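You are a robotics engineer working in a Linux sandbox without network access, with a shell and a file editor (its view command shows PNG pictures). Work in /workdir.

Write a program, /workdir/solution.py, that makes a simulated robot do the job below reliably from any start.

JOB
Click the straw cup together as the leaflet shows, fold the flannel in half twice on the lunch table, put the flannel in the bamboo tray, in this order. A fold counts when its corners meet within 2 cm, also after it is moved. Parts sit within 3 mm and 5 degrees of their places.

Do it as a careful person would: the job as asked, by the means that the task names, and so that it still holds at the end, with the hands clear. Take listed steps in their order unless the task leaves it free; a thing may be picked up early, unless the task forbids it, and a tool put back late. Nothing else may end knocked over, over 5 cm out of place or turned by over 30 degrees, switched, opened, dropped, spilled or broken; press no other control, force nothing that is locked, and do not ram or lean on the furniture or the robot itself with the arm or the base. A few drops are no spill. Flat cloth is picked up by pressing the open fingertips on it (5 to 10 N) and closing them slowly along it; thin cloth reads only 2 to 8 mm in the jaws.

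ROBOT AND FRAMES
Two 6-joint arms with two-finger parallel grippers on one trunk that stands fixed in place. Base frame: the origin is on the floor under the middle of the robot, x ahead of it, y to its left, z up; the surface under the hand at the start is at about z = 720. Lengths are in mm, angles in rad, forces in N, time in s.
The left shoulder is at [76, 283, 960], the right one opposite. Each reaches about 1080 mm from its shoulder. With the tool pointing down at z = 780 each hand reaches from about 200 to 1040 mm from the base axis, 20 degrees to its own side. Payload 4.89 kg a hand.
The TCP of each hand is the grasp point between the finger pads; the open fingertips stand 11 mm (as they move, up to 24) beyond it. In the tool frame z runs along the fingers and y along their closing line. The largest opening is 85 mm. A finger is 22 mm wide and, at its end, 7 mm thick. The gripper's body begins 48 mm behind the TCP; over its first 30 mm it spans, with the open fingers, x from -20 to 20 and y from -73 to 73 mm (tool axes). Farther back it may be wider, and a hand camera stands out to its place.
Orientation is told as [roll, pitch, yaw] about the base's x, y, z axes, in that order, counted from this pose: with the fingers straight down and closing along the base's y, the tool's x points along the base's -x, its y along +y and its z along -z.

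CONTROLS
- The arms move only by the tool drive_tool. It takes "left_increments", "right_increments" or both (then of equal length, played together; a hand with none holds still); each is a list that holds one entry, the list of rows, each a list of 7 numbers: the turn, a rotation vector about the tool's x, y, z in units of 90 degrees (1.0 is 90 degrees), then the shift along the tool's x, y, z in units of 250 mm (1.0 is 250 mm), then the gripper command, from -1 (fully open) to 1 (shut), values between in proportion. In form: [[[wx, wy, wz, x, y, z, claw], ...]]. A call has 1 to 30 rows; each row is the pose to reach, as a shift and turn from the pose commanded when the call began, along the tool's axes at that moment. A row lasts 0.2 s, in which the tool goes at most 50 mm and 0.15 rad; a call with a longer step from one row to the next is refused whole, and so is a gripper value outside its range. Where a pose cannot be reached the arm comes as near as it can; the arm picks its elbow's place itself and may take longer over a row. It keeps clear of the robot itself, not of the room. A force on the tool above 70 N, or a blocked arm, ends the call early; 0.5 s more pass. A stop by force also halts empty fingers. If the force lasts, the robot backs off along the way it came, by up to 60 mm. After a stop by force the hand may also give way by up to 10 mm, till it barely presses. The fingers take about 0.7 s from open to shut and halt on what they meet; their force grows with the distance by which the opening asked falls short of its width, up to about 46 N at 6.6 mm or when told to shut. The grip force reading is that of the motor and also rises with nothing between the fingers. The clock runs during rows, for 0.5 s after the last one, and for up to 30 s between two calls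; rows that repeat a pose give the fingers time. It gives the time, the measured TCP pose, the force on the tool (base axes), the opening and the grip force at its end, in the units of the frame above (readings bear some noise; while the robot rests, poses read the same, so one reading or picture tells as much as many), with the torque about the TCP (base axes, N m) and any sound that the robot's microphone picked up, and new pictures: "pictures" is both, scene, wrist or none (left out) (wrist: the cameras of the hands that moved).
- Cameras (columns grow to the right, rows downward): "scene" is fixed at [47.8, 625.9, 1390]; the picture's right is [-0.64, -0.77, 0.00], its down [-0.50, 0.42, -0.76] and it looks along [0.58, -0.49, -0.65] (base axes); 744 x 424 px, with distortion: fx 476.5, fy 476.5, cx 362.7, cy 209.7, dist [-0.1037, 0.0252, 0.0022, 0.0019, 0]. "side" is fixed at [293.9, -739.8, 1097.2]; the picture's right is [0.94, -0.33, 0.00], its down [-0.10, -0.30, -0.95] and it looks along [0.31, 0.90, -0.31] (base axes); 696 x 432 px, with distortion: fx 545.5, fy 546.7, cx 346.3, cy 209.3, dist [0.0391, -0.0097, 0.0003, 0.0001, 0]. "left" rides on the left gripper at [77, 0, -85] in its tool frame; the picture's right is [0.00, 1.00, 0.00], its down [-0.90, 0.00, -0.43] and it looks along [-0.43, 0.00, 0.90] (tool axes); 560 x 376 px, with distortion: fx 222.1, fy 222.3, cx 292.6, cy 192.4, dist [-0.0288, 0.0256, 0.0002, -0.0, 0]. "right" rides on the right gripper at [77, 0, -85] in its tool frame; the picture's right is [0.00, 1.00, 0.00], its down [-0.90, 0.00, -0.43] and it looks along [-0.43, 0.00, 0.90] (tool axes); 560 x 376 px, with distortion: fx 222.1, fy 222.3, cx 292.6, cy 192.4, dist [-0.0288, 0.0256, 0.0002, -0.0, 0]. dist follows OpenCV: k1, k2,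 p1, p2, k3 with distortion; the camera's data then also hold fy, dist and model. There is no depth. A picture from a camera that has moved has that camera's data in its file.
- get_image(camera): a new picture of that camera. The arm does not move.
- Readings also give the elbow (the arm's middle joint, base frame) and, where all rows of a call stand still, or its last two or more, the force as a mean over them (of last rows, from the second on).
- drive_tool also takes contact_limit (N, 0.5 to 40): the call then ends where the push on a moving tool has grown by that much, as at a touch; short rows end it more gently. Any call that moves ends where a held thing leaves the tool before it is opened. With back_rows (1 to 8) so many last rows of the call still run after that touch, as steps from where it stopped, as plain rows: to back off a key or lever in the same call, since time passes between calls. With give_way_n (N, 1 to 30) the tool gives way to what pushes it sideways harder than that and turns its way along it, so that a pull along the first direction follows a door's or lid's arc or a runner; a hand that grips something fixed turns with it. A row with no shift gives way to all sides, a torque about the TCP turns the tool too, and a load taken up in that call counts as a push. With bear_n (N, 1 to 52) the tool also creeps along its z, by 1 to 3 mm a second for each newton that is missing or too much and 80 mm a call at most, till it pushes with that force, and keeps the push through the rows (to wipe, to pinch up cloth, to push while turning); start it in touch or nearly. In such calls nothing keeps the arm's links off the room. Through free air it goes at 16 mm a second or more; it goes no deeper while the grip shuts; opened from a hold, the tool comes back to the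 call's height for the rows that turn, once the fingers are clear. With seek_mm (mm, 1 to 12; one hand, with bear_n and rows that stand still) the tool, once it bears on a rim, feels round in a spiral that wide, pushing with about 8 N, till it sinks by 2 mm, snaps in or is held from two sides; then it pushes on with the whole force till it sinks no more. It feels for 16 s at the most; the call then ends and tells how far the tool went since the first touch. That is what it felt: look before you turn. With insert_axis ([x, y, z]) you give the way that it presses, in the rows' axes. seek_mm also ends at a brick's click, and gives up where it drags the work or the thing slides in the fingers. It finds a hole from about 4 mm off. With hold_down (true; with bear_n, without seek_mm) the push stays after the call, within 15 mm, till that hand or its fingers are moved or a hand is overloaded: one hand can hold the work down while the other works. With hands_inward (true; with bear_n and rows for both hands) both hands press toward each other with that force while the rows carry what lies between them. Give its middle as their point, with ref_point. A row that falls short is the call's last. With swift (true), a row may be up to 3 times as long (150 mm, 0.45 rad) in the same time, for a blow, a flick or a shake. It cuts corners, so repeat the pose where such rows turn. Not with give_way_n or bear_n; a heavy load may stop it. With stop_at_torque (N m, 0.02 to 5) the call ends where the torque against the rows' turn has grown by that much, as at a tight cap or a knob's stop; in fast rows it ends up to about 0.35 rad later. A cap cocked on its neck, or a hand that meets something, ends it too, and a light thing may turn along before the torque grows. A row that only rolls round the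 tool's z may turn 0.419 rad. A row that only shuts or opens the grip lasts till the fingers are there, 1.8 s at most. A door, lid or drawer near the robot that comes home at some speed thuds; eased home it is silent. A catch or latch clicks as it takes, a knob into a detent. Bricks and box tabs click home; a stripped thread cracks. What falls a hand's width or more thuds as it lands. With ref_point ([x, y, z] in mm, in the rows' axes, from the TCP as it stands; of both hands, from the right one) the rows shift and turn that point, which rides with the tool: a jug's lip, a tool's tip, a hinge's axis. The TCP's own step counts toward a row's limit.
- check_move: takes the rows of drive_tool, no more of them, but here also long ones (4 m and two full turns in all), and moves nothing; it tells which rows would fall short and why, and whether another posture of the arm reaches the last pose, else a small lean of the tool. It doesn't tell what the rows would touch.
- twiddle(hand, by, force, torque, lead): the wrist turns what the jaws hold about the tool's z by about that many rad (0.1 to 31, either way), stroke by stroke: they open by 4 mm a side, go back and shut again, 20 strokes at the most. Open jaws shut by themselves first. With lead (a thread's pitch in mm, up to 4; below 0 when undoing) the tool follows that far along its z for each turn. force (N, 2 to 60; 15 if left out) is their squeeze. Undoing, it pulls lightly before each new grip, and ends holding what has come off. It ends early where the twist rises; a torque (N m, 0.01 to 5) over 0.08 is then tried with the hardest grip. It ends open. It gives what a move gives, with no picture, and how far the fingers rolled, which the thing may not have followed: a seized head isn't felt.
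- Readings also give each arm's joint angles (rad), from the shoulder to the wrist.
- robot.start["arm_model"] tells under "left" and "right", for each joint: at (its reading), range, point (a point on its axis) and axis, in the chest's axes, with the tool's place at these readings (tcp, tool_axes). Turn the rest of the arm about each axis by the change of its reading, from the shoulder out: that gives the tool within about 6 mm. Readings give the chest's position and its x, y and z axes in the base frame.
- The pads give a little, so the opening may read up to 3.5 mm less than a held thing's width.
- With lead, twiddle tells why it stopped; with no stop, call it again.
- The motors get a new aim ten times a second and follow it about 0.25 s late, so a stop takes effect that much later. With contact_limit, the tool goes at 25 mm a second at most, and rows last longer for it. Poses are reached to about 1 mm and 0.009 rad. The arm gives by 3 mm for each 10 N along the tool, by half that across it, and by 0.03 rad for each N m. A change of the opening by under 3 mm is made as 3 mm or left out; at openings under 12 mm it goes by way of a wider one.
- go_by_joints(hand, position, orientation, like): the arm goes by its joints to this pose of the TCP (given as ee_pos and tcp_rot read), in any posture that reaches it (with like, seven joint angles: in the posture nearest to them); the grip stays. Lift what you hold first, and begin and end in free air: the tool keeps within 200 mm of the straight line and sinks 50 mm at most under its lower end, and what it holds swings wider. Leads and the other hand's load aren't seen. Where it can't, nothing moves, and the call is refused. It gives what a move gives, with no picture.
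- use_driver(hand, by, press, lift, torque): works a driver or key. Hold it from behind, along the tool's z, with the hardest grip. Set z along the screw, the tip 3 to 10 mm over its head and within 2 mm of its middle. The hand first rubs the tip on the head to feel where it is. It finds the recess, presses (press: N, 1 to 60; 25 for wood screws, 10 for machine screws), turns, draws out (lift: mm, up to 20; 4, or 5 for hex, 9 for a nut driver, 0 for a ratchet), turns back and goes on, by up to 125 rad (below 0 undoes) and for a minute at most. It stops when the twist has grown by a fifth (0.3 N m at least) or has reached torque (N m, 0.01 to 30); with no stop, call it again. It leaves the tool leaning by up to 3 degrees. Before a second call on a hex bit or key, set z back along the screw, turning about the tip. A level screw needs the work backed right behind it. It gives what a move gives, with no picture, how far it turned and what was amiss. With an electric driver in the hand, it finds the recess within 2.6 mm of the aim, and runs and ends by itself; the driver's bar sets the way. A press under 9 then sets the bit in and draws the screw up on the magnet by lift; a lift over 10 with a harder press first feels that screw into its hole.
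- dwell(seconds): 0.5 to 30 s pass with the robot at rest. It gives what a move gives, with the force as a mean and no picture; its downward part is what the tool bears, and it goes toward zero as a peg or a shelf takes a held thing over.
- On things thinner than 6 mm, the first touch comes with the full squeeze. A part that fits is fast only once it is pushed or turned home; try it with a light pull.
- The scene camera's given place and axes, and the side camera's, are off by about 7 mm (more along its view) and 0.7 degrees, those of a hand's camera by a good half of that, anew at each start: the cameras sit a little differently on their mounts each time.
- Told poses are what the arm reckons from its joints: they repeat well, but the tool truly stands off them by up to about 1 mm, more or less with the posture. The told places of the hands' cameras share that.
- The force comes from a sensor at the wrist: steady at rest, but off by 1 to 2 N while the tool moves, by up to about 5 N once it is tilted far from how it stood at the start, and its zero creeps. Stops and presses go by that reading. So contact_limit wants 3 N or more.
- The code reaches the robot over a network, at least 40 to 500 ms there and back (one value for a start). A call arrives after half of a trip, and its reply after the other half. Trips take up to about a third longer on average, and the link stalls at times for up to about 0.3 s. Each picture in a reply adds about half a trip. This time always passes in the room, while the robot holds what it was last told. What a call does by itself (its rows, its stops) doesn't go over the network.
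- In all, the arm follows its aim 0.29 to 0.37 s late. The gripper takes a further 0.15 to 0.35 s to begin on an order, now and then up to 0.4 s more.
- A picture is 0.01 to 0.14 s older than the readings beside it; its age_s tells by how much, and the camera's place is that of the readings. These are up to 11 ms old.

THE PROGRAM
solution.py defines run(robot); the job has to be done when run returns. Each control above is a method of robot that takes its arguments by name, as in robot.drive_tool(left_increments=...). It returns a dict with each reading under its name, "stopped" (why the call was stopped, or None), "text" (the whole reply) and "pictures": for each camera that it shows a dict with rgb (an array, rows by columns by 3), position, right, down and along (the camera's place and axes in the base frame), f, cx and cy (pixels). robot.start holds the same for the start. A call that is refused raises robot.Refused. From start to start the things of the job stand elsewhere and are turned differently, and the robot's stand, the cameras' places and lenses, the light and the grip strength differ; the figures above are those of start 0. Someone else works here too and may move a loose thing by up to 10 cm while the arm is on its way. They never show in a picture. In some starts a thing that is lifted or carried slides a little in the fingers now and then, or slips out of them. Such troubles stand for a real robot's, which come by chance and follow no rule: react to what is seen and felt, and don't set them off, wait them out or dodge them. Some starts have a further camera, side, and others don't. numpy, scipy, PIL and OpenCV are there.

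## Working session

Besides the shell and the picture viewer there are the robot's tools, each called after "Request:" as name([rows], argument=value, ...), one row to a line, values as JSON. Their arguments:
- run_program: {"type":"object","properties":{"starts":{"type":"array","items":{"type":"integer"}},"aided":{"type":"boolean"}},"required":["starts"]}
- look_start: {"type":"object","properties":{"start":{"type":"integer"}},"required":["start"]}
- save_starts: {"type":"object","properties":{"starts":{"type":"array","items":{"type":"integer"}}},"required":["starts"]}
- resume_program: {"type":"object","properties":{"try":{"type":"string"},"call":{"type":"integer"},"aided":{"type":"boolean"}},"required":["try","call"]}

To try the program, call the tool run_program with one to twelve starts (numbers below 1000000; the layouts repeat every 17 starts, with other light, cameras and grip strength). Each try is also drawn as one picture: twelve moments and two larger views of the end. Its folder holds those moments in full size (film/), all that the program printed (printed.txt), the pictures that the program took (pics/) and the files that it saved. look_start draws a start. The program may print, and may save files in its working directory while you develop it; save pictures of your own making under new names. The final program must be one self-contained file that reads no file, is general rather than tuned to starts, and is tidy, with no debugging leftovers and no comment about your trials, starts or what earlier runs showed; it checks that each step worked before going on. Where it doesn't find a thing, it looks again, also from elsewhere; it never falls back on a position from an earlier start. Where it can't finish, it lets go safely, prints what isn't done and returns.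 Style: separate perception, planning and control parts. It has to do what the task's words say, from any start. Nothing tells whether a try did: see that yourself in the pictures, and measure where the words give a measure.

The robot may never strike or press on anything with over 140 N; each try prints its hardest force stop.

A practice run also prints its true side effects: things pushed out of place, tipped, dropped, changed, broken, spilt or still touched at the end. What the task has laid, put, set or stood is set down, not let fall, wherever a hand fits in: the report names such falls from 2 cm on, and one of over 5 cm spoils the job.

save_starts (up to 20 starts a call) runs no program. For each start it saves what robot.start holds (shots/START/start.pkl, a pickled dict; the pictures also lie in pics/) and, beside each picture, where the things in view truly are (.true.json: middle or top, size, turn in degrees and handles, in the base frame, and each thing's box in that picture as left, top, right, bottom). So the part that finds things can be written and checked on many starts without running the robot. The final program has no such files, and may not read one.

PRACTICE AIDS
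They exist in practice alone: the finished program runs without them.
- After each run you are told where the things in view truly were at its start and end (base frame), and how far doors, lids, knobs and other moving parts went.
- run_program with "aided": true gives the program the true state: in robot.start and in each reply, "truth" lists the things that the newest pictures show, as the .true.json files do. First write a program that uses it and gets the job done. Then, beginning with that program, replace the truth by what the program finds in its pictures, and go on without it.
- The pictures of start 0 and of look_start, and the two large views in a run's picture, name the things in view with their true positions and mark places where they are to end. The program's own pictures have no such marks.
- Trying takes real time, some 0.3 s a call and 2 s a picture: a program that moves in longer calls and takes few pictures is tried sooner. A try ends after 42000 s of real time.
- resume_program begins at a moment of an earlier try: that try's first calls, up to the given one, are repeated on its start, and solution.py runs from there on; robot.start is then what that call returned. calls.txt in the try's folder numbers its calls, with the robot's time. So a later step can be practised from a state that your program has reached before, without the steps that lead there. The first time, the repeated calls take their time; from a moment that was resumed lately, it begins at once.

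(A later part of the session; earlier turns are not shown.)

```bash
cd /workdir; cat src/g_control.py; cat tmp/dbg.py; cat tmp/pk1.py; cat tmp/fs2.py; cat tmp/nocup.py tmp/quick.py
```

```text
# ---------------------------------------------------------------------------
# Control
# ---------------------------------------------------------------------------

class Arm:
    """One arm: its readings, the pose last commanded, and its simple moves."""

    def __init__(self, rig, side):
        self.rig, self.side, self.camera = rig, side, Camera()
        self.base = at(rig.robot.start['arm_model'][side]['point'][0], 0)
        self.aim = Way(self.tcp, self.tool_axes, WIDE_OPEN)

    def reading(self, name):
        return np.array(self.rig.readings[f'{self.side}_{name}'], float)

    @property
    def tcp(self):
        return self.reading('ee_pos') - self.rig.table_height * Z

    @property
    def tool_axes(self):
        return Rotation.from_euler('xyz', self.reading('tcp_rot')).as_matrix() @ pointing_down(0)

    @property
    def gap(self):
        return float(self.reading('finger_gap'))

    @property
    def force(self):
        return self.reading('contact_force')

    @property
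    def laden(self):
        return self.gap > 1.5 and self.reading('grip_force') > 4

    @property
    def yaw(self):
        return attitude(self.aim.axes, heading(self.aim.place - self.base))[1]

    def take_pose_as_aim(self):
        self.aim = Way(self.tcp, self.tool_axes, self.aim.opening)

    def row(self, way):
        turning = Rotation.from_matrix(self.aim.axes.T @ way.axes).as_rotvec() / (np.pi / 2)
        shift = (way.place - self.aim.place) @ self.aim.axes / 250
        return [float(v) for v in (*turning, *shift, np.clip(1 - 2 * way.opening / WIDE_OPEN, -1, 1))]

    def between(self, start, end, count):
        """Poses from one to another, turning the way that the wrist's last joint allows."""
        (lean, yaw), (last_lean, last_yaw) = (attitude(w.axes, heading(w.place - self.base)) for w in (start, end))
        return [Way(start.place + t * (end.place - start.place),
                    Rotation.from_rotvec(lean + t * (last_lean - lean)).as_matrix()
                    @ pointing_down(yaw + t * (last_yaw - yaw)), end.opening)
                for t in np.arange(1, count + 1) / count]

    def rows_needed(self, start, end, step):
        axes = [start.axes] + [way.axes for way in self.between(start, end, 6)]
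        turning = 6 * max(Rotation.from_matrix(a.T @ b).magnitude() for a, b in zip(axes, axes[1:]))
        return max(1, int(np.ceil(max(np.linalg.norm(end.place - start.place) / step, turning / .135))))

    def can_reach(self, *ways):
        rows, start = [], self.aim
        for way in ways:
            way = way._replace(opening=self.aim.opening)
            rows += [self.row(w) for w in self.between(start, way, 4)]
            start = way
        return 'short' not in self.rig.robot.check_move(**{f'{self.side}_increments': [rows]})['text']

    def go(self, *ways, **options):
        return self.rig.drive({self: ways}, **options)

    def look(self, *ways, **options):
        """Move, come to rest and take a picture."""
        self.go(*(ways or [Way()]), hold=2, pictures='wrist', **options)
        return View(self.rig.pictures[self.side], self.camera, self.rig.table_height,
                    self.tcp, self.tool_axes, self.gap)

    def risen(self, level):
        return within_reach(self.aim._replace(place=at(self.aim.place, max(level, self.aim.place[2]))), self.base)

    def over_to(self, way, level=TRAVEL_LEVEL):
        """The ways that rise to a level, cross, and come down to a pose, or as near to it as the arm reaches."""
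        level = max(level, min(self.aim.place[2], way.place[2]))
        above = way._replace(place=at(way.place, max(level, way.place[2])))
        return [self.risen(level), within_reach(above, self.base), within_reach(way, self.base)]

    def shift(self, by, **options):
        return self.go(Way(self.aim.place + by), **options)

    def touch(self, place, force, step=4):
        """Move toward a place; tells whether something was met on the way."""
        return self.go(Way(place), step=step, contact_limit=force)

    def centre(self, point, target):
        """Bring a point of the tool frame exactly above a target."""
        for _ in range(3):
            error = (target - self.tcp - self.tool_axes @ point) * [1, 1, 0]
            if np.linalg.norm(error) < .25:
                break
            self.shift(error, hold=1)

    def press(self, force, resting, until):
        """Push down, by steps, till the force has grown this much or a condition holds; then ease off."""
        start = self.tcp[2]
        for share in (.5, .8, 1, 1, 1):
            missing = share * force - (self.force[2] - resting)
            if until() or start - self.tcp[2] > 9 or (share == 1 and missing < 2):
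                break
            self.shift(-GIVE * abs(self.aim.axes[2, 2]).clip(.5) * max(missing, 2) * Z, step=3, hold=1)
        for _ in range(3):
            if self.force[2] - resting > 4:
                self.shift(GIVE * (self.force[2] - resting) * Z)

    def tap_for_hole(self, rim):
        """Set a long part down at ever more places around, where dragging its tip would only swing it.

        rim is the hand's level when the tip meets the rim.
        """
        middle = self.aim.place
        around = [radius * towards(angle) for radius, count in ((1.8, 6), (3.6, 12)) for angle in np.arange(count) * 360 / count]
        for offset in [0 * X] + around:
            self.go(Way(at(self.aim.place, rim + 4)), Way(at(middle + offset, rim + 4)), hold=1)
            if not self.touch(at(middle + offset, rim - 10), 3.5, step=1.5):
                return

    def feel_for_hole(self):
        self.go(Way(), hold=2, bear_n=12, seek_mm=4, insert_axis=[float(v) for v in -Z @ self.aim.axes])
        self.shift(Z * GIVE * max(self.force[2], 0))
        self.take_pose_as_aim()

    def let_go(self):
        """Set down whatever the fingers hold, open them and rise."""
        if self.aim.opening == WIDE_OPEN and self.tcp[2] > TRAVEL_LEVEL:
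            return
        self.take_pose_as_aim()
        if self.laden:
            self.go(Way(at(self.aim.place, 28)), step=4, contact_limit=5, lenient=True)
        self.go(Way(opening=min(self.gap + 24, WIDE_OPEN)), hold=2, lenient=True)
        self.go(self.risen(TRAVEL_LEVEL), step=25, lenient=True)


class Rig:
    """The robot: plays ways as rows, for one arm or both together."""

    def __init__(self, robot):
        self.robot, self.readings, self.pictures = robot, robot.start, {}
        self.table_height, self.clicks = TABLE_HEIGHT, 0
        self.left, self.right = Arm(self, 'left'), Arm(self, 'right')

    def set_table_level(self, z):
        self.table_height += z
        for arm in (self.left, self.right):
            arm.aim = arm.aim._replace(place=arm.aim.place - z * Z)

    def drive(self, paths, step=45, hold=0, pictures=None, lenient=False, **options):
        """Tells whether the move was stopped; a stop that the options do not ask for is a Trouble."""
        poses = {arm: [arm.aim] for arm in paths}
        for ways in zip(*paths.values()):
            ends = {arm: Way(*(old if new is None else new for old, new in zip(poses[arm][-1], way)))
                    for arm, way in zip(paths, ways)}
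            count = max(arm.rows_needed(poses[arm][-1], ends[arm], step) for arm in paths)
            for arm in paths:
                poses[arm] += arm.between(poses[arm][-1], ends[arm], count)
        poses = {arm: rows[1:] + rows[-1:] * hold for arm, rows in poses.items()}
        while any(poses.values()):
            count = min(self._rows_for_a_call(arm, rows) for arm, rows in poses.items())
            wanted = {'pictures': pictures} if pictures and all(len(rows) == count for rows in poses.values()) else {}
            stopped = self._play({arm: rows[:count] for arm, rows in poses.items()}, lenient, **options, **wanted)
            loosened = re.search(r'row (\d+).*left the tool', str(stopped))
            if loosened:        # whether the hold is lost is told by the opening, after the move
                return self.drive({arm: rows[max(int(loosened[1]) - 1, 0):] for arm, rows in poses.items()},
                                  step, 0, pictures, lenient, **options)
            if stopped and not (options or lenient):
                raise Trouble(f'a move was stopped: {stopped}')
            if stopped:
                return True
            poses = {arm: rows[count:] for arm, rows in poses.items()}
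        return False

    @staticmethod
    def _rows_for_a_call(arm, rows):
        turned = [Rotation.from_matrix(arm.aim.axes.T @ way.axes).magnitude() for way in rows[:30]]
        return next((i for i, angle in enumerate(turned) if angle > 2.9), len(turned))

    def _play(self, poses, lenient, **options):
        rows = {f'{arm.side}_increments': [[arm.row(way) for way in ways]] for arm, ways in poses.items()}
        try:
            reply = self.robot.drive_tool(**rows, **options)
        except self.robot.Refused as refusal:
            raise Trouble(f'a move was refused: {refusal}') from refusal
        self.readings, self.pictures = reply, reply.get('pictures', {})
        self.clicks += any(sound in str(reply.get('heard', '')) for sound in ('snap', 'click'))
        for arm, ways in poses.items():
            arm.aim = ways[-1]
        short = [arm for arm in poses if f'{arm.side} hand out of reach' in reply['text']]
        for arm in poses:
            adrift = np.linalg.norm(arm.force) < 2.5 and np.linalg.norm(arm.tcp - arm.aim.place) > 2
            if reply['stopped'] or short or adrift:
                arm.take_pose_as_aim()
        if short and not lenient:
            raise Trouble(f'the {short[0].side} hand does not reach')
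        return reply['stopped'] or bool(short)


def persist(rig, step, tries, recover=None):
    """Run a step till it ends without a Trouble; after each one the hands let go, and recover prepares the next try."""
    for attempt in range(tries):
        try:
            if attempt and recover:
                recover()
            return step()
        except Trouble:
            for arm in (rig.left, rig.right):
                arm.let_go()
            if attempt == tries - 1:
                raise




# ======== debugging tail ========
import time as _time, builtins as _b, traceback as _tb
np.set_printoptions(precision=1, suppress=True, linewidth=250)
_T = {}; _T0 = _time.time(); _RIG = []
_TN = dict(holder='holder', liner='liner', band='band', lid='lid', straw='blue', mouthpiece='mouth', cover='green')
def log(*a):
    with open('log.txt', 'a') as f: _b.print(*a, file=f)
def _truth(n):
    return next((t for k, t in _T.items() if n in k), None)
def _l(v, d=1): return np.round(np.asarray(v, float), d).tolist()
def _fmt(x):
    if isinstance(x, Kind): return x.name
    if isinstance(x, Body):
        t = _truth(_TN[x.kind.name]); s = f'{x.kind.name} mid {_l(x.middle)} ax {_l(x.axis, 3)}'
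        if t and np.linalg.norm(x.foot) > 250:
            s += f" ERR {_l(x.point(36 if x.kind is HOLDER else x.kind.height / 2) - np.array(t['centre']) + 720 * Z)} tilt {x.tilt:.0f}/{t['tilt']}"
        return s
    if isinstance(x, Way): return f'Way({_l(x.place)} yaw {attitude(x.axes, 0)[1]:.0f} lean {angle_between(-Z, x.axes[:, 2]):.0f})'
    if isinstance(x, Patch): return f'Patch(whole {x.whole} area {x.area / 292 ** 2:.3f} c {_l(x.centre[:2], 0)} hd {x.heading:.1f} sides {_l(x.sides(), 0)} rag {x.raggedness():.0f} corners {_l(x.corners()[:, :2], 0)} tips {_l([x.outermost(towards(x.heading + a), 6)[:2] for a in (135, -135, -45, 45)])})'
    if isinstance(x, Rectangle): return f'Rect({_l(x.centre)} {x.heading})'
    if isinstance(x, Tip): return f'Tip({_l(x.place[:2], 0)} {heading(x.inward):.0f} f{x.fault:.0f})'
    if isinstance(x, (tuple, list)): return '(' + ', '.join(_fmt(y) for y in x) + ')'
    if isinstance(x, np.ndarray): return str(_l(x))
    if isinstance(x, float): return f'{x:.2f}'
    if isinstance(x, Arm): return x.side
    if isinstance(x, (int, bool, str, type(None), np.bool_)): return str(x)
    return '.'
def _cloth(tag):
    t = _truth('flannel')
    if t:
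        C = np.array(t['own_corners']); log(f'   CLOTH {tag}', _l(C - 720 * Z, 0), 'open', t['lies_open'], 'top', t['top_z'] - 720, 'c', t['centre'][:2], 'max', round(max(distance(a, b) for a in C for b in C)))
def _trace(owner, name, after=None):
    f = owner[name] if isinstance(owner, dict) else getattr(owner, name)
    def g(*a, **k):
        if not isinstance(owner, dict): log(f'>> {name}', *(_fmt(x) for x in a[1:]))
        try: r = f(*a, **k)
        except Trouble as e:
            log(f'!! {name}: {e}'); raise
        if r is not None or isinstance(owner, dict): log(f'<< {name}', _fmt(a[0]) if isinstance(owner, dict) else '', _fmt(r))
        if after: after(a, r)
        return r
    if isinstance(owner, dict): owner[name] = g
    else: setattr(owner, name, g)
_play = Rig._play
def _play2(s, poses, lenient, **o):
    r = _play(s, poses, lenient, **o); R = s.readings
    for t in R.get('truth', []): _T[t['name']] = t
    extra = ' | '.join(l for l in R['text'].split('\n') if not any(k in l.split(':')[0] for k in ('time_s', 'ee_pos', 'tcp_rot', 'contact_force', 'mean force', 'ft_torque', 'finger_gap', 'grip_force', 'joint angles', 'elbow', 'joints allow', 'chest', 'stops so far', 'stopped')))
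    for a, w in poses.items():
        log(f"   {R['time_s']} {a.side[0]} n{len(w)} {_l(w[-1].place)} > {_l(a.tcp)} y{a.yaw:.0f} l{angle_between(-Z, a.tool_axes[:, 2]):.0f} F{_l(a.force)} g{a.gap}/{R[a.side + '_grip_force']}", *o.values(), str(r or '')[:75], extra)
    return r
Rig._play = _play2
def _parts(a, r):
    for n, k in _TN.items():
        t = _truth(k)
        if t: log('   TRUE', n, _l(np.array(t['centre']) - 720 * Z, 0), t['yaw'], t['tilt'], _l(np.array(t['foot_top_z']) - 720, 0))
def _one(a, r):
    k = a[1].kind if isinstance(a[1], Body) else a[1]; arm = a[0].arm
    if isinstance(r, Body): log('   HELD', _fmt(r.carried(arm.tcp, arm.tool_axes)))
    else: log('   SEEN', _fmt(a[0].scene.bodies[k]))
def _surveyed(a, r):
    s = a[0].scene; t = _truth('lunch'); log('   EDGE', s.edge, t and s.edge - t['top'][0], 'board', _fmt(s.board), _truth('board') and _truth('board')['centre'], 'mount', _l(a[0].arm.camera.mount * [1, 1, 1, 57, 57, 57], 2), 'table', a[0].rig.table_height)
    for b in s.bodies.values(): log('   SEEN', _fmt(b))
_ag = agreement
def _ag2(b, views, lowest=None):
    import sys
    r = _ag(b, views, lowest)
    if sys._getframe(1).f_code.co_name in ('sight_cup', 'is_still_there'): log(f'   AGREE {r:.2f}', _fmt(b))
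    return r
agreement = _ag2
for _n in ('search', 'search_seated', 'find_flannel', 'find_rectangle'): _trace(globals(), _n)
_trace(Lookout, 'survey', _surveyed); _trace(Lookout, 'take_stock', _surveyed); _trace(CupJob, 'bring_over_cup', _one); _trace(CupJob, 'assemble', _parts); _trace(Lookout, 'sight_cup', _one); _trace(CupJob, 'aim_straw', _one)
for _n in ('look_closely', 'search_widely'): _trace(Lookout, _n)
for _n in ('reach_for', 'move_holder', 'pick_up', 'lower_into_cup', 'press_from_above', 'add', 'take_back', 'lay_aside'): _trace(CupJob, _n)
for _n in ('let_go', 'feel_for_hole', 'tap_for_hole', 'press'): _trace(Arm, _n)
_trace(FlannelJob, 'observe', lambda a, r: _cloth('seen'))
for _n in ('corners_to_lift', 'lay_out', 'keep_to_the_strip', 'lies_neatly', 'slide', 'carry_to_tray', 'fold_once', 'fold_again', 'put_in_tray', 'feel_heights', 'pinch'): _trace(FlannelJob, _n)
_trace(FlannelJob, 'find_tray', lambda a, r: log('   TRUE tray', _truth('bamboo') and (_truth('bamboo')['centre'], _truth('bamboo')['yaw'] % 90)))
_run = run
def run(robot):
    for t in robot.start.get('truth', []): _T[t['name']] = t
    try: _MAIN(robot)
    except Exception: log(_tb.format_exc()); raise
    finally: log('REAL', round(_time.time() - _T0))
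_MAIN = _run
import sys,glob,re,numpy as np
for d in sorted(glob.glob(f'/workdir/runs/{sys.argv[1]}_start*')):
    L=open(d+'/log.txt').read().split('\n'); stage=None; rows={'l':[],'r':[]}; P={}; 
    for l in L:
        m=re.match(r'>> (lay_out|fold_once|fold_again|put_in_tray)',l)
        if m: stage=m[1]
        m=re.match(r'   [\d.]+ ([lr]) n',l)
        if m: P[m[1]]=(np.array(eval(re.search(r'> (\[.*?\])',l)[1])),np.radians(float(re.search(r' y(-?\d+)',l)[1])),float(re.search(r' g([\d.]+)',l)[1]))
        if l.startswith('   CLOTH'):
            C=np.array(eval(re.search(r'\[\[.*?\]\]',l)[0]))
            if stage=='lay_out': c0=C.mean(0); idx=[int(np.argmax((C-c0)@d)) for d in ([-1,1,0],[1,1,0],[1,-1,0],[-1,-1,0])]
            elif stage=='fold_once' and 'peek' in l:
                C=C[idx]
                for h,u,b in (('l',1,0),('r',2,3)):
                    p,y,g=P[h]; R=np.array([[np.cos(y),-np.sin(y),0],[np.sin(y),np.cos(y),0],[0,0,1]])
                    rows[h].append((((C[u]-p*[1,1,0])@R).round().astype(int),C[u],C[b],g))
    for h in sys.argv[2]:
        r=rows[h]
        if not r: continue
        b0=r[0][2]
        print(d[-3:],h,'hand',' '.join(f'{x[0][0]},{x[0][1]},{x[0][2]}' for x in r[:7]),'| g',r[3][3])
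        print('      up',' '.join(f'{(x[1]-b0)[0]:.0f},{(x[1]-b0)[1]:.0f},{x[1][2]:.0f}' for x in r[6:]),' | bottom',' '.join(f'{(x[2]-b0)[0]:.0f},{(x[2]-b0)[1]:.0f}' for x in r[5:]))
import sys,glob,re,numpy as np
for d in sorted(glob.glob(f'/workdir/runs/{sys.argv[1]}_start*')):
    L=open(d+'/log.txt').read().split('\n'); out=[]; stage=None; prev=''; var=''
    for l in L:
        if l.startswith('VAR'): var=re.sub(r"[{}' ]|FIRST_FOLD_|CORNER_","",l[4:])
        m=re.match(r'>> (spread|lay_out|fold_once|tuck_in|fold_again|put_in_tray)',l)
        if l.startswith('>> pinch') and stage=='tuck_in': m=[0,'fold_again']
        elif l.startswith('>> fold_again') and '>> tuck_in' in L: m=None
        if l.startswith('>> slide') and stage=='fold_once': out.append('SLIDE')
        if m: stage=m[1].replace('lay_out','spread'); out.append('\n   '+stage[:6]+':'); first=True
        if not stage: continue
        if l.startswith('<< feel'): out.append('f'+'/'.join(f'{float(x):.0f}' for x in re.findall(r'-?\d+\.\d+',l)))
        if l.startswith('<< pinch'): out.append('g'+re.search(r' g([\d.]+)/',prev)[1])
        if l.startswith('!! ') and not l.startswith('!! pinch'): out.append('!!'+l.split(':')[-1][-22:])
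        if re.match(r'   [\d.]+ [lr] n',l): prev=l
        if l.startswith('<< observe'): obs=l
        if l.startswith('   CLOTH seen'):
            C=np.array(eval(re.search(r'\[\[.*?\]\]',l)[0])); top=re.search(r'top ([\d.]+)',l)[1]; op=re.search(r'open ([\d.]+)',l)[1]
            sides=re.search(r'sides (\[.*?\]) rag (\d+)',obs); s=str([int(x) for x in eval(sides[1])]).replace(' ','')+'r'+sides[2]
            if stage=='spread':
                c0=C.mean(0); idx=[int(np.argmax((C-c0)@d)) for d in ([1,1,0],[1,-1,0],[-1,-1,0],[-1,1,0])]
                if int(sys.argv[1])<23: idx=idx[::-1]
            else: C=C[idx]
            if stage=='spread' or float(op)>.8: out.append(f'({op} y{C[:,1].mean():.0f} t{top[:-2]}'+(f' {s}' if float(op)>.8 else '')+')')
            elif stage in('fold_once','tuck_in'): out.append(f'z{C[0,2]:.0f},{C[1,2]:.0f} g{C[3,0]-C[0,0]:.0f},{C[2,0]-C[1,0]:.0f} s{C[0,1]-C[3,1]:.0f},{C[1,1]-C[2,1]:.0f} t{top[:-2]} {s}')
            elif stage=='put_in_tray' and first and int(sys.argv[1])<24: first=False
            else:
                c=np.array(eval(re.search(r' c (\[.*?\])',l)[1])); n=C[:,:2].mean(0)-c; a=np.arctan2(n[1],n[0])-np.radians(135)
                D=(C[[0,1,2],:2]-C[3,:2])@np.array([[np.cos(a),-np.sin(a)],[np.sin(a),np.cos(a)]])*[-1,1]
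                out.append(f"MAX {l.split('max ')[1]} {str(D.round().astype(int).tolist()).replace(' ','')} z{str(C[[3,0,1,2],2].astype(int).tolist()).replace(' ','')} t{top[:-2]} {s}")
    print(d.split('/')[-1],var,' '.join(out))


CupJob.assemble = lambda s: None
_HOLD = [[649,-45],[673,-20],[623,-55],[764,-62],[733,-114],[703,-32],[713,-18],[690,-163],[749,29],[707,-201],[752,-77],[714,-121],[682,9],[603,-72],[623,-136],[709,-54]]
def _layout():
    c = _truth('holder')['centre'][:2]; d = [distance(c, h) for h in _HOLD]
    return int(np.argmin(d)) if min(d) < 5 else 16
class _Cap(BaseException): pass
_play3 = Rig._play
def _play4(s, *a, **k):
    if s.readings['time_s'] > _CAP: log('!! CAP'); raise _Cap()
    return _play3(s, *a, **k)
Rig._play = _play4
_CAP = 480
def _MAIN(robot):
    _variant(_layout())
    try: _run(robot)
    except _Cap: pass

_sv = Lookout.survey
def _quick(s):
    if not _truth('parts board'): return _sv(s)
    sc = s.scene; t = _truth('lunch'); sc.edge = t['top'][0] - 403
    b = _truth('parts board'); c = at(b['centre'], 8); a = b['yaw'] + 90
    sc.board = Rectangle(c, a, np.array([c + i * 82.5 * towards(a) + j * 115 * towards(a + 90) for i, j in ((1, 1), (-1, 1), (-1, -1), (1, -1))]))
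    for k in (HOLDER,) + PARTS:
        t = _truth(_TN[k.name])
        if t: sc.bodies[k] = Body(k, at(t['centre'], t['foot_top_z'][0] - 720), Z)
    sc.handles = _truth('holder')['yaw']
    next(s.overviews())
Lookout.survey = _quick
_obs = FlannelJob.observe
def _obs2(s, arm, *a, **k):
    p = _obs(s, arm, *a, **k)
    if arm is s.right and not arm.camera.mount.any() and p.area > .93 * 292 ** 2:
        e = at(p.corners().mean(0) - np.mean(_truth('flannel')['own_corners'], 0) - [-1.5, .5, 0], 0)
        arm.camera.mount[:3] = -e @ np.column_stack([s.rig.pictures['right'][n] for n in ('right', 'down', 'along')])
        p = s.patch = Patch(p.border - e, True); log('<< observe ', _fmt(p)); _cloth('seen')
    return p
FlannelJob.observe = _obs2
_neat = FlannelJob.lies_neatly
def _neat2(s, folds):
    r = _neat(s, folds)
    if folds and not r: log('!! STOP'); raise _Cap()
    return r
FlannelJob.lies_neatly = _neat2
```

```bash
cd /workdir; sed -i 's/if not r: continue/if len(r)<8: continue/' tmp/pk1.py; python3 tmp/pk1.py 035 r; python3 tmp/pk1.py 035 l; python3 tmp/fs2.py 035
```

```text
255 r hand -3,-12,3 -3,2,4 -3,2,4 -3,2,17 -3,3,75 -4,3,45 -3,5,21 | g 4.4
      up 24,45,21 21,41,32 8,30,25 -1,24,16 -1,24,16  | bottom 5,0 6,-4 11,-4 11,-4 11,-5 11,-5
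256 r hand 3,-11,3 0,3,5 1,2,5 0,2,17 1,3,75 1,4,46 2,5,22 | g 4.1
      up 18,49,22 7,46,19 3,42,13 0,37,14 0,37,14  | bottom 1,0 1,0 2,3 2,3 1,1 1,1
257 r hand -4,-8,3 -4,2,10 -4,2,10 -4,2,23 -5,2,82 -5,3,53 -7,3,28 | g 4.0
      up 24,42,28 14,38,24 9,31,18 2,24,13 2,24,13  | bottom 0,0 -3,-6 -2,-5 -2,-5 -4,-7 -4,-7
258 r hand 2,-13,3 2,3,5 2,3,5 2,2,16 3,3,76 4,4,47 5,4,23 | g 4.3
      up 24,53,23 26,51,13 29,50,15 -15,38,32 -13,37,34  | bottom 5,-4 -1,-10 -12,-6 -12,-6 -13,-8 -13,-8
261 r hand 0,-13,3 0,1,4 0,1,5 0,2,16 1,2,76 0,2,46 1,4,23 | g 3.7
      up 20,55,23 20,55,11 9,43,31 -5,34,22 -5,34,22  | bottom 0,0 0,0 0,2 -1,1 -1,0 -1,0
266 r hand 1,-10,3 0,3,5 0,2,5 0,3,17 -1,4,76 -1,4,47 0,5,23 | g 2.8
      up 18,48,23 7,47,19 2,44,13 -2,38,15 -2,38,15  | bottom 0,0 0,0 3,3 2,3 2,2 2,2
267 r hand 0,-14,3 -2,1,3 -2,2,3 -2,1,15 -2,3,73 -1,3,43 0,5,19 | g 3.5
      up 22,49,19 23,50,11 12,38,31 -4,29,20 -4,29,20  | bottom 0,0 0,0 0,1 1,1 -1,-1 -1,-1
268 r hand 2,-12,3 8,2,17 8,1,17 8,1,29 8,1,88 7,1,59 7,2,35 | g 2.5
      up 19,54,35 7,50,21 3,47,13 -1,40,14 -1,40,14  | bottom 0,0 0,0 0,5 0,6 -1,4 -1,4
269 r hand -1,-13,3 2,3,5 2,3,5 2,2,17 2,3,76 3,3,47 3,4,22 | g 2.6
      up 21,52,22 10,51,20 6,46,13 3,41,15 3,41,15  | bottom 2,0 2,0 3,3 3,3 3,1 3,1
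270 r hand 2,-10,3 -1,2,3 -1,2,3 0,2,16 0,3,73 0,4,45 0,5,21 | g 3.0
      up 22,46,21 16,44,29 6,35,26 -8,26,14 -8,26,14  | bottom 5,-3 6,-6 5,-3 6,-3 6,-6 6,-6
271 r hand 2,-16,3 1,1,5 1,1,5 1,1,17 1,3,75 2,3,47 3,4,23 | g 4.8
      up 23,53,23 24,53,12 3,32,25 -3,28,17 -3,28,17  | bottom 0,0 0,0 1,0 1,-1 0,-2 0,-2
255 l hand 3,8,7 3,0,14 2,-1,14 2,-2,25 3,-2,84 4,-2,55 4,-2,31 | g 4.4
      up 20,-30,31 17,-20,26 18,-20,26 -18,-14,9 -17,-14,10  | bottom 0,-1 -41,-6 -39,-9 -39,-9 -40,-8 -40,-8
256 l hand 3,7,16 3,0,27 4,0,27 3,0,39 5,0,98 5,0,69 5,-1,44 | g 4.3
      up 25,-30,44 17,-24,38 -6,-9,13 -7,-9,9 -7,-9,9  | bottom 1,0 -5,-1 -3,-1 -3,-2 -4,-1 -4,-1
257 l hand 4,14,3 4,0,7 4,-1,7 4,-2,19 4,-2,78 4,-3,49 5,-3,25 | g 3.3
      up 22,-26,25 24,-26,19 4,-9,30 -3,-5,22 -2,-5,22  | bottom 0,1 -7,0 -5,-3 -5,-2 -6,-1 -6,-1
258 l hand 3,17,11 4,0,16 4,0,16 4,0,28 5,0,87 6,-1,58 6,-1,34 | g 4.3
      up 24,-31,34 20,-23,40 2,-5,25 -3,-1,13 -3,-1,13  | bottom -1,-2 -10,-4 -7,-5 -7,-5 -8,-4 -8,-4
261 l hand -2,13,9 -3,0,17 -3,-1,17 -3,-1,29 -2,-1,87 -1,-1,58 0,-2,34 | g 3.9
      up 27,-29,34 21,-23,37 -1,-6,17 -1,-5,14 -1,-5,14  | bottom -1,-1 -3,-1 -2,-6 -3,-5 -3,-4 -3,-4
266 l hand 2,9,11 -3,0,20 -3,-1,20 -2,-1,32 -2,0,91 -2,0,61 -2,-1,37 | g 4.4
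      up 27,-25,37 22,-14,25 22,-15,26 -1,-6,12 -1,-6,13  | bottom -3,0 -4,0 -4,-7 -4,-7 -5,-5 -5,-5
267 l hand 7,12,3 6,-1,6 6,-2,6 6,-1,19 6,-1,77 7,-3,48 7,-3,25 | g 4.8
      up 22,-27,25 25,-26,20 1,-5,24 -1,-2,20 -1,-2,20  | bottom 1,0 -3,-1 -2,-2 -1,-3 -2,-1 -2,-1
268 l hand 1,8,13 0,0,20 0,-1,20 -1,-1,32 0,-2,91 0,-1,61 -1,-2,38 | g 3.7
      up 25,-26,38 19,-19,36 0,-7,22 -3,-6,16 -4,-6,16  | bottom 1,1 -4,0 -2,-2 -2,-2 -3,-1 -3,-1
269 l hand 5,15,9 4,0,13 4,-1,13 4,-1,24 5,-2,83 6,-1,54 6,-2,30 | g 4.3
      up 25,-31,30 20,-24,39 4,-11,30 -3,-6,14 -3,-6,14  | bottom -1,0 -4,0 -3,-1 -3,-1 -4,0 -4,0
270 l hand 6,7,10 8,-1,18 7,-1,18 8,-1,30 8,-1,88 9,-1,59 10,-1,35 | g 4.2
      up 18,-35,35 11,-29,38 -7,-11,17 -10,-10,8 -10,-10,8  | bottom 3,-4 -9,-4 -6,-4 -7,-5 -8,-4 -8,-4
271 l hand 3,12,10 4,0,15 4,0,15 4,-1,27 5,-1,85 4,-1,57 4,-1,32 | g 4.3
      up 25,-33,32 32,-29,28 0,-7,21 -2,-6,14 -2,-6,14  | bottom 0,0 -3,0 -1,-1 -2,-1 -2,0 -2,0
035_start255 0(9,50) 
   spread: (0.38 y217 t55) (0.42 y64 t50) f5/0 g3.6 f4/-1 g5.6 (0.99 y78 t9 [295,296,298,303]r7) (0.99 y78 t9 [295,296,298,303]r7) 
   fold_o: f4/-0 f5/0 g4.4 z10,16 g-23,12 s-6,29 t37 [303,141,298,145]r8 
   fold_a: f7/-0 g6.4 MAX 26 [[-22,-8],[4,-4],[0,1]] z[3,9,7,19] t39 [141,152,149,142]r7 
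   put_in: f16/-1 g15.2 MAX 33 [[-12,19],[4,0],[17,5]] z[8,22,12,19] t52 [173,144,137,167]r25 !!ome to lie in the tray MAX 33 [[-12,19],[4,0],[17,5]] z[8,22,12,19] t52 [159,142,146,159]r19 f19/-1 g36.0 !!ft hand does not reach MAX 109 [[-36,28],[5,-3],[-66,-76]] z[3,21,8,63] t63 [148,121,171,161]r17 f32/-1 g12.4 MAX 68 [[-50,46],[-2,26],[-2,27]] z[8,8,8,14] t51 [157,162,135,143]r13 !!ome to lie in the tray !!ome to lie in the tray
035_start256 1(3,50) 
   spread: (0.38 y217 t55) (0.39 y64 t50) f4/-0 g5.2 f4/-0 g7.5 (1.0 y79 t16 [295,295,296,297]r8) (1.0 y79 t16 [295,295,296,297]r8) 
   fold_o: f4/-0 f4/-0 g4.1 z9,14 g3,1 s-8,36 t29 [290,144,299,143]r5 
   fold_a: f7/-0 g6.7 MAX 35 [[4,-8],[-13,24],[3,2]] z[3,7,3,19] t52 [170,141,156,142]r19 
   put_in: f13/-1 g10.7 MAX 39 [[6,-9],[-16,24],[5,0]] z[8,9,8,19] t40 [143,138,149,156]r17
035_start257 2(22,50) 
   spread: (0.35 y164 t54) (0.4 y11 t50) f8/-1 g3.5 f3/-1 g4.4 (1.0 y-0 t12 [295,301,298,301]r7) (1.0 y-0 t12 [295,301,298,301]r7) 
   fold_o: f4/-0 f5/-1 g4.0 z22,13 g-4,-6 s-4,31 t28 [303,145,300,146]r9 
   fold_a: f7/-1 g7.7 MAX 15 [[-2,-2],[-6,-14],[0,-6]] z[3,17,16,26] t36 [139,151,138,154]r10 
   put_in: f15/2 g11.2 MAX 25 [[-2,12],[5,15],[23,10]] z[8,12,32,34] t43 [148,143,158,151]r17 !!ome to lie in the tray MAX 25 [[-2,12],[5,15],[23,10]] z[8,12,32,34] t43 [148,140,156,149]r15 f19/-1 g10.8 MAX 36 [[-4,13],[-32,16],[-15,4]] z[8,8,19,21] t45 [153,144,148,162]r17 !!ome to lie in the tray MAX 36 [[-4,13],[-32,16],[-15,4]] z[8,8,19,21] t45 [154,143,147,163]r16 f21/-1 g10.8 !!ft hand does not reach !!ft hand does not reach
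035_start258 3(9,62) 
   spread: (0.38 y167 t55) (0.42 y17 t50) f4/-1 g3.6 f4/-1 g4.8 (1.0 y2 t12 [289,292,292,292]r7) (1.0 y2 t12 [289,292,292,292]r7) 
   fold_o: f4/-1 f4/-1 g4.3 z13,34 g-5,0 s3,45 t36 [296,136,289,143]r10 
   fold_a: f7/-0 g6.9 MAX 28 [[-5,3],[8,-20],[-7,4]] z[3,8,15,27] t43 [140,153,137,134]r7 
   put_in: f13/-1 g11.2 MAX 29 [[-6,4],[22,-4],[20,13]] z[8,8,26,37] t46 [148,145,170,145]r10
035_start260 5(3,62) 
   spread: (0.36 y213 t55) (0.41 y71 t50) f4/-0 g4.4 f4/-0 g6.8 (0.99 y55 t13 [294,294,291,296]r13) (0.99 y55 t13 [294,294,291,296]r13) 
   fold_o: f4/-0 f5/6 f10/9 f13/9 !! get down to the table (0.99 y55 t11 [292,292,291,295]r9) !!!! STOP
035_start261 6(22,62) 
   spread: (0.37 y216 t55) (0.37 y65 t50) f4/-1 g4.8 f4/-1 g6.0 (1.0 y76 t9 [287,296,287,293]r9) (1.0 y76 t9 [287,296,287,293]r9) 
   fold_o: f4/-1 f4/-1 g3.7 z14,22 g-2,4 s-1,34 t31 [290,142,291,141]r8 
   fold_a: f7/-1 g7.6 MAX 10 [[0,-1],[4,-2],[-4,4]] z[3,9,13,31] t40 [138,150,146,138]r11 
   put_in: f14/-1 g12.0 MAX 18 [[-5,6],[-1,7],[13,8]] z[8,10,14,29] t42 [154,162,168,158]r11 !!ome to lie in the tray MAX 18 [[-5,6],[-1,7],[13,8]] z[8,10,14,29] t42 [152,158,161,153]r11 f18/-1 g30.8 MAX 41 [[-7,10],[16,31],[31,26]] z[8,10,10,10] t48 [174,152,125,159]r26 f19/-1 g12.0 !!ft hand does not reach MAX 72 [[15,65],[8,71],[27,56]] z[17,3,6,3] t52 [139,159,134,172]r23 !!!! CAP
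035_start266 11(9,50) 
   spread: (0.38 y117 t55) (0.38 y-34 t50) f5/-0 g5.3 f4/-0 g6.0 (1.0 y-26 t11 [296,301,299,301]r8) (1.0 y-26 t11 [296,301,299,301]r8) 
   fold_o: f4/-0 f5/-0 g2.8 z13,15 g-4,4 s-1,36 t26 [301,147,304,147]r10 
   fold_a: f7/-0 g7.1 MAX 8 [[-2,-2],[5,-7],[0,-2]] z[3,9,14,23] t38 [138,148,154,150]r11 
   put_in: f13/-1 g11.5 MAX 32 [[-9,0],[11,10],[23,6]] z[8,13,24,33] t45 [145,159,177,148]r17 !!ome to lie in the tray MAX 32 [[-9,0],[11,10],[23,6]] z[8,13,24,33] t45 [146,158,168,145]r17 f19/-1 g6.4 MAX 58 [[-8,3],[30,29],[47,21]] z[8,13,12,14] t45 [169,157,145,152]r42 f20/-0 g8.1 MAX 53 [[-6,5],[43,26],[42,4]] z[7,12,3,3] t55 [196,163,135,129]r44 f20/3 f20/-1 g12.0 MAX 111 [[-16,-2],[60,-66],[37,-100]] z[8,13,3,7] t40 [188,145,277,152]r58 !!ome to lie in the tray MAX 111 [[-16,-2],[60,-66],[37,-100]] z[8,13,3,7] t40 [188,146,277,151]r60 !!!! CAP
035_start267 12(3,50) 
   spread: (0.37 y268 t55) (0.39 y114 t51) f5/1 g3.5 f4/-0 g6.0 (1.0 y93 t12 [293,296,295,295]r8) (1.0 y93 t12 [293,296,295,295]r8) 
   fold_o: SLIDE (1.0 y112 t9 [299,289,297,296]r6) f4/-1 f5/1 g3.5 z20,20 g-1,3 s-1,30 t26 [300,144,298,143]r7 
   fold_a: f7/-0 g8.5 MAX 15 [[2,3],[1,15],[-1,15]] z[3,8,7,24] t41 [153,154,150,141]r6 
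   put_in: f14/-1 g11.5 MAX 35 [[2,10],[1,33],[1,35]] z[8,11,8,13] t42 [130,165,165,142]r23
035_start268 13(22,50) 
   spread: (0.38 y167 t55) (0.4 y19 t50) f4/-1 g3.7 f4/-1 g6.8 (1.0 y12 t13 [295,294,295,298]r7) (1.0 y12 t13 [295,294,295,298]r7) 
   fold_o: f4/-0 f4/-1 g2.5 z16,14 g1,0 s-5,36 t30 [290,141,301,145]r8 
   fold_a: f7/-0 g6.8 MAX 9 [[2,-5],[-2,-9],[-5,-2]] z[3,9,15,25] t40 [137,149,145,148]r8 
   put_in: f14/0 g10.8 MAX 18 [[0,7],[0,17],[14,11]] z[8,12,24,20] t40 [153,152,151,160]r19
035_start269 14(9,62) 
   spread: (0.36 y117 t55) (0.4 y-36 t52) f4/-1 g4.0 f4/0 g5.6 (1.0 y-5 t12 [291,292,291,290]r12) (1.0 y-5 t12 [291,292,291,290]r12) 
   fold_o: f5/0 f4/-1 g2.6 z14,15 g-1,0 s-6,40 t36 [287,141,294,140]r5 
   fold_a: f7/3 f7/0 g6.9 MAX 6 [[2,-5],[0,1],[1,-2]] z[3,8,13,24] t38 [141,140,141,144]r8 
   put_in: f14/-0 g11.2 MAX 20 [[-1,13],[-4,20],[11,15]] z[8,10,13,21] t45 [144,141,167,151]r15 !!ome to lie in the tray MAX 20 [[-1,13],[-4,20],[11,15]] z[8,10,13,21] t45 [141,139,165,147]r13 f28/12 f19/-0 g5.6 MAX 41 [[-8,3],[13,28],[33,14]] z[8,12,11,16] t51 [148,153,146,140]r23 f19/-0 g9.2 !!s now the measured one !!s now the measured one MAX 57 [[-3,4],[27,8],[54,8]] z[8,13,3,4] t52 [164,168,144,154]r22 !!!! CAP
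035_start270 15(3,62) 
   spread: (0.36 y215 t55) (0.4 y61 t53) f4/-0 g3.4 f4/-0 g6.1 (1.0 y47 t12 [294,298,298,297]r9) (1.0 y47 t12 [293,298,298,297]r9) 
   fold_o: f4/-0 f5/-0 g3.0 z8,14 g2,14 s-6,32 t36 [293,147,302,143]r10 
   fold_a: f7/-0 g7.2 MAX 20 [[1,-4],[13,-11],[-2,1]] z[3,8,13,24] t37 [139,151,150,139]r8 
   put_in: f14/-1 g13.3 MAX 20 [[13,-1],[17,-10],[18,4]] z[8,10,8,20] t49 [151,146,154,157]r18
035_start271 16(22,62) 
   spread: (0.38 y117 t55) (0.4 y-34 t51) f6/-0 g4.8 f4/0 g6.0 (1.0 y-19 t11 [288,289,294,296]r8) (1.0 y-19 t11 [288,289,294,296]r8) 
   fold_o: f4/0 f4/-0 g4.8 z14,17 g0,3 s-6,30 t36 [286,136,291,142]r8 
   fold_a: f7/0 g7.7 MAX 10 [[2,-5],[0,-1],[-3,4]] z[3,8,13,27] t38 [141,149,144,139]r7 
   put_in: f14/-0 g11.5 MAX 45 [[-1,8],[-5,35],[16,42]] z[8,11,18,18] t42 [162,151,159,162]r24 !!ome to lie in the tray MAX 45 [[-1,8],[-5,35],[16,42]] z[8,11,18,18] t42 [161,149,160,161]r14 f19/-0 g14.4 MAX 34 [[-3,-7],[7,26],[17,15]] z[8,26,25,25] t54 [164,172,174,158]r23 f20/-0 g4.8 MAX 36 [[-2,12],[6,36],[17,27]] z[8,17,19,12] t40 [179,169,149,159]r21 f19/-0 !!!! CAP
```

```bash
cd /workdir; grep -n "fold_once" -A60 runs/035_start260/log.txt | head -110 | cut -c1-260; ls runs/035_start260 runs/035_start260/pics | head -40
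```

```text
91:>> fold_once
92->> keep_to_the_strip
93->> pinch . 11
94-   130.9 l n10 [841.1, 183.7, 56.1] > [840.4, 183.5, 55.5] y-49 l4 F[0.7, -0.1, 0.6] g52.4/0.0 wrist  
95-   130.9 r n10 [843.1, -84.8, 56.1] > [842.5, -86.6, 56.2] y39 l4 F[0.2, -0.1, 0.2] g52.4/0.1 wrist  
96-   CLOTH peek [[562.0, 211.0, 3.0], [565.0, -83.0, 4.0], [844.0, -96.0, 3.0], [857.0, 188.0, 3.0]] open 0.99 top 13.0 c [707.0, 56.0] max 417
97->> feel_heights left .
98-   132.2 l n2 [841.1, 183.7, 40.1] > [840.4, 184.1, 39.5] y-49 l4 F[0.2, 0.1, 0.2] g52.4/0.1  
99-   134.3 l n12 [841.1, 183.7, 5.1] > [840.6, 184.0, 26.3] y-49 l3 F[0.2, 0.0, 3.0] g52.4/0.3 3.5 stopped in row 7 (left hand): the force on the tool changed by as much as w 
100-   135.6 l n2 [844.9, 187.0, 32.9] > [845.0, 186.5, 32.6] y-49 l11 F[0.6, -0.7, -0.4] g52.4/0.1  
101-   137.1 l n12 [844.9, 187.0, -2.1] > [845.3, 186.6, 26.6] y-49 l11 F[0.9, -0.3, 0.9] g52.4/0.0 3.5 stopped in row 4 (left hand): the force on the tool changed by as much as w 
102-<< feel_heights  (4.24, -0.03)
103->> feel_heights right .
104-   138.2 r n2 [843.1, -84.8, 40.1] > [842.6, -86.6, 39.9] y39 l4 F[0.4, -0.2, 0.1] g52.4/0.0  
105-   140.3 r n12 [843.1, -84.8, 5.1] > [842.7, -86.7, 27.1] y38 l4 F[0.0, -0.7, 0.9] g52.4/0.8 3.5 stopped in row 7 (right hand): the force on the tool changed by as much as  
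106-   141.6 r n3 [846.3, -88.8, 33.7] > [846.4, -89.0, 33.3] y39 l12 F[-1.0, 0.5, 0.8] g52.0/0.0  
107-   142.8 r n12 [846.3, -88.8, -1.3] > [846.5, -89.0, 32.3] y39 l12 F[-0.7, -0.2, 0.2] g52.4/0.2 3.5 stopped in row 3 (right hand): the force on the tool changed by as much as  
108-<< feel_heights  (5.04, 5.67)
109-   143.8 r n1 [846.5, -89.0, 47.3] > [846.2, -89.1, 47.2] y39 l12 F[-0.6, 0.4, 0.3] g52.4/0.2 wrist  
110-   CLOTH peek [[562.0, 211.0, 3.0], [565.0, -83.0, 4.0], [847.0, -97.0, 3.0], [858.0, 188.0, 3.0]] open 0.99 top 11.0 c [707.0, 56.0] max 420
111->> feel_heights right .
112-   145.0 r n2 [847.5, -90.3, 40.1] > [847.3, -89.9, 40.5] y39 l4 F[0.6, -0.3, 0.0] g52.4/0.0  
113-   146.7 r n12 [847.5, -90.3, 5.1] > [847.2, -89.9, 31.9] y38 l4 F[-0.1, 0.0, 0.1] g52.0/0.0 3.5 stopped in row 5 (right hand): the force on the tool changed by as much as  
114-   148.0 r n3 [850.8, -94.4, 38.0] > [851.1, -94.9, 38.5] y39 l13 F[-1.4, 0.5, 1.2] g52.0/0.1  
115-   149.3 r n12 [850.8, -94.4, 3.0] > [850.8, -95.2, 36.4] y38 l13 F[-0.6, 0.1, 0.3] g52.4/0.1 3.5 stopped in row 3 (right hand): the force on the tool changed by as much as  
116-<< feel_heights  (9.84, 9.36)
117-   150.3 r n1 [850.8, -95.2, 51.4] > [851.4, -94.6, 51.3] y38 l13 F[-0.8, 0.2, -0.1] g52.4/0.0 wrist  
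118-   CLOTH peek [[562.0, 211.0, 3.0], [565.0, -83.0, 4.0], [847.0, -97.0, 3.0], [858.0, 188.0, 3.0]] open 0.99 top 11.0 c [707.0, 56.0] max 420
119->> feel_heights right .
120-   151.7 r n3 [851.9, -95.8, 40.1] > [851.9, -95.6, 40.3] y39 l4 F[0.0, -0.2, -0.1] g52.4/0.1  
121-   153.2 r n12 [851.9, -95.8, 5.1] > [851.7, -95.4, 35.5] y39 l4 F[0.3, -0.1, -0.2] g52.4/0.2 3.5 stopped in row 4 (right hand): the force on the tool changed by as much as  
122-   154.5 r n3 [855.7, -100.5, 39.7] > [856.0, -100.5, 40.4] y39 l16 F[-0.9, 0.7, 1.1] g52.0/0.0  
123-   155.8 r n12 [855.7, -100.5, 4.7] > [855.9, -100.6, 38.1] y38 l16 F[-0.6, 0.1, 0.7] g52.0/0.0 3.5 stopped in row 3 (right hand): the force on the tool changed by as much as  
124-<< feel_heights  (13.44, 9.37)
125-!! pinch: the outer finger does not get down to the table
126:!! fold_once: the outer finger does not get down to the table
127->> let_go
128-   157.7 l n3 [845.5, 186.4, 26.6] > [845.4, 186.4, 26.6] y-49 l11 F[1.0, 0.3, 0.0] g76.4/0.0  
129-   160.0 l n8 [845.5, 186.4, 215.0] > [845.3, 186.4, 214.7] y-49 l11 F[0.3, 0.1, 0.0] g76.4/0.1  
130->> let_go
131-   162.0 r n3 [855.9, -100.6, 38.1] > [855.6, -100.4, 38.5] y38 l16 F[-0.5, -0.2, 0.5] g76.4/0.2  
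132-   164.4 r n8 [849.1, -103.3, 215.0] > [848.5, -103.7, 215.3] y38 l16 F[-0.4, 0.2, 0.1] g76.4/0.1  
133->> lies_neatly 1
134->> observe right [562.0, 184.5, 0.0] 5 330
135-   166.9 l n9 [647.0, 382.5, 250.0] > [646.3, 382.0, 249.8] y0 l0 F[0.0, -0.5, 0.1] g85.2/0.0  
136-   170.3 r n13 [610.0, 164.7, 240.1] > [608.2, 163.7, 240.4] y1 l6 F[-0.5, 0.1, -0.1] g85.2/0.1 wrist  
137-<< find_flannel . Patch(whole False area 0.823 c [686.0, 69.0] hd -2.4 sides [293.0, 224.0, 299.0, 321.0] rag 111 corners [[557.0, 210.0], [561.0, -84.0], [785.0, -90.0], [878.0, 194.0]] tips [[562.1, 206.5], [564.9, -80.6], [803.6, -95.2], [851.9, 183.5]]
138-   172.8 r n8 [724.1, 48.8, 277.0] > [724.4, 48.7, 276.7] y0 l5 F[-0.6, -0.2, -0.3] g85.2/0.0 wrist  
139-<< find_flannel . Patch(whole True area 0.995 c [705.0, 55.0] hd -2.0 sides [292.0, 292.0, 291.0, 295.0] rag 9 corners [[557.0, 208.0], [560.0, -83.0], [851.0, -98.0], [852.0, 193.0]] tips [[562.5, 205.1], [565.9, -83.4], [841.7, -94.9], [851.2, 184.3]])
140-<< observe  Patch(whole True area 0.995 c [705.0, 55.0] hd -2.0 sides [292.0, 292.0, 291.0, 295.0] rag 9 corners [[557.0, 208.0], [560.0, -83.0], [851.0, -98.0], [852.0, 193.0]] tips [[562.5, 205.1], [565.9, -83.4], [841.7, -94.9], [851.2, 184.3]])
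141-   CLOTH seen [[562.0, 211.0, 3.0], [565.0, -83.0, 4.0], [847.0, -97.0, 3.0], [858.0, 188.0, 3.0]] open 0.99 top 11.0 c [707.0, 56.0] max 420
142-<< lies_neatly  False
143-!! STOP
144-REAL 606
runs/035_start260:
calls.txt
film
film.png
log.txt
pics
printed.txt
solution.py

runs/035_start260/pics:
000_left.json
000_left.png
000_right.json
000_right.png
000_scene.json
000_scene.png
000_side.json
000_side.png
002_right.json
002_right.png
003_right.json
003_right.png
005_right.json
005_right.png
006_right.json
006_right.png
010_right.json
010_right.png
017_right.json
017_right.png
019_right.json
019_right.png
020_right.json
020_right.png
023_left.json
023_left.png
030_left.json
030_left.png
031_left.json
031_left.png
```

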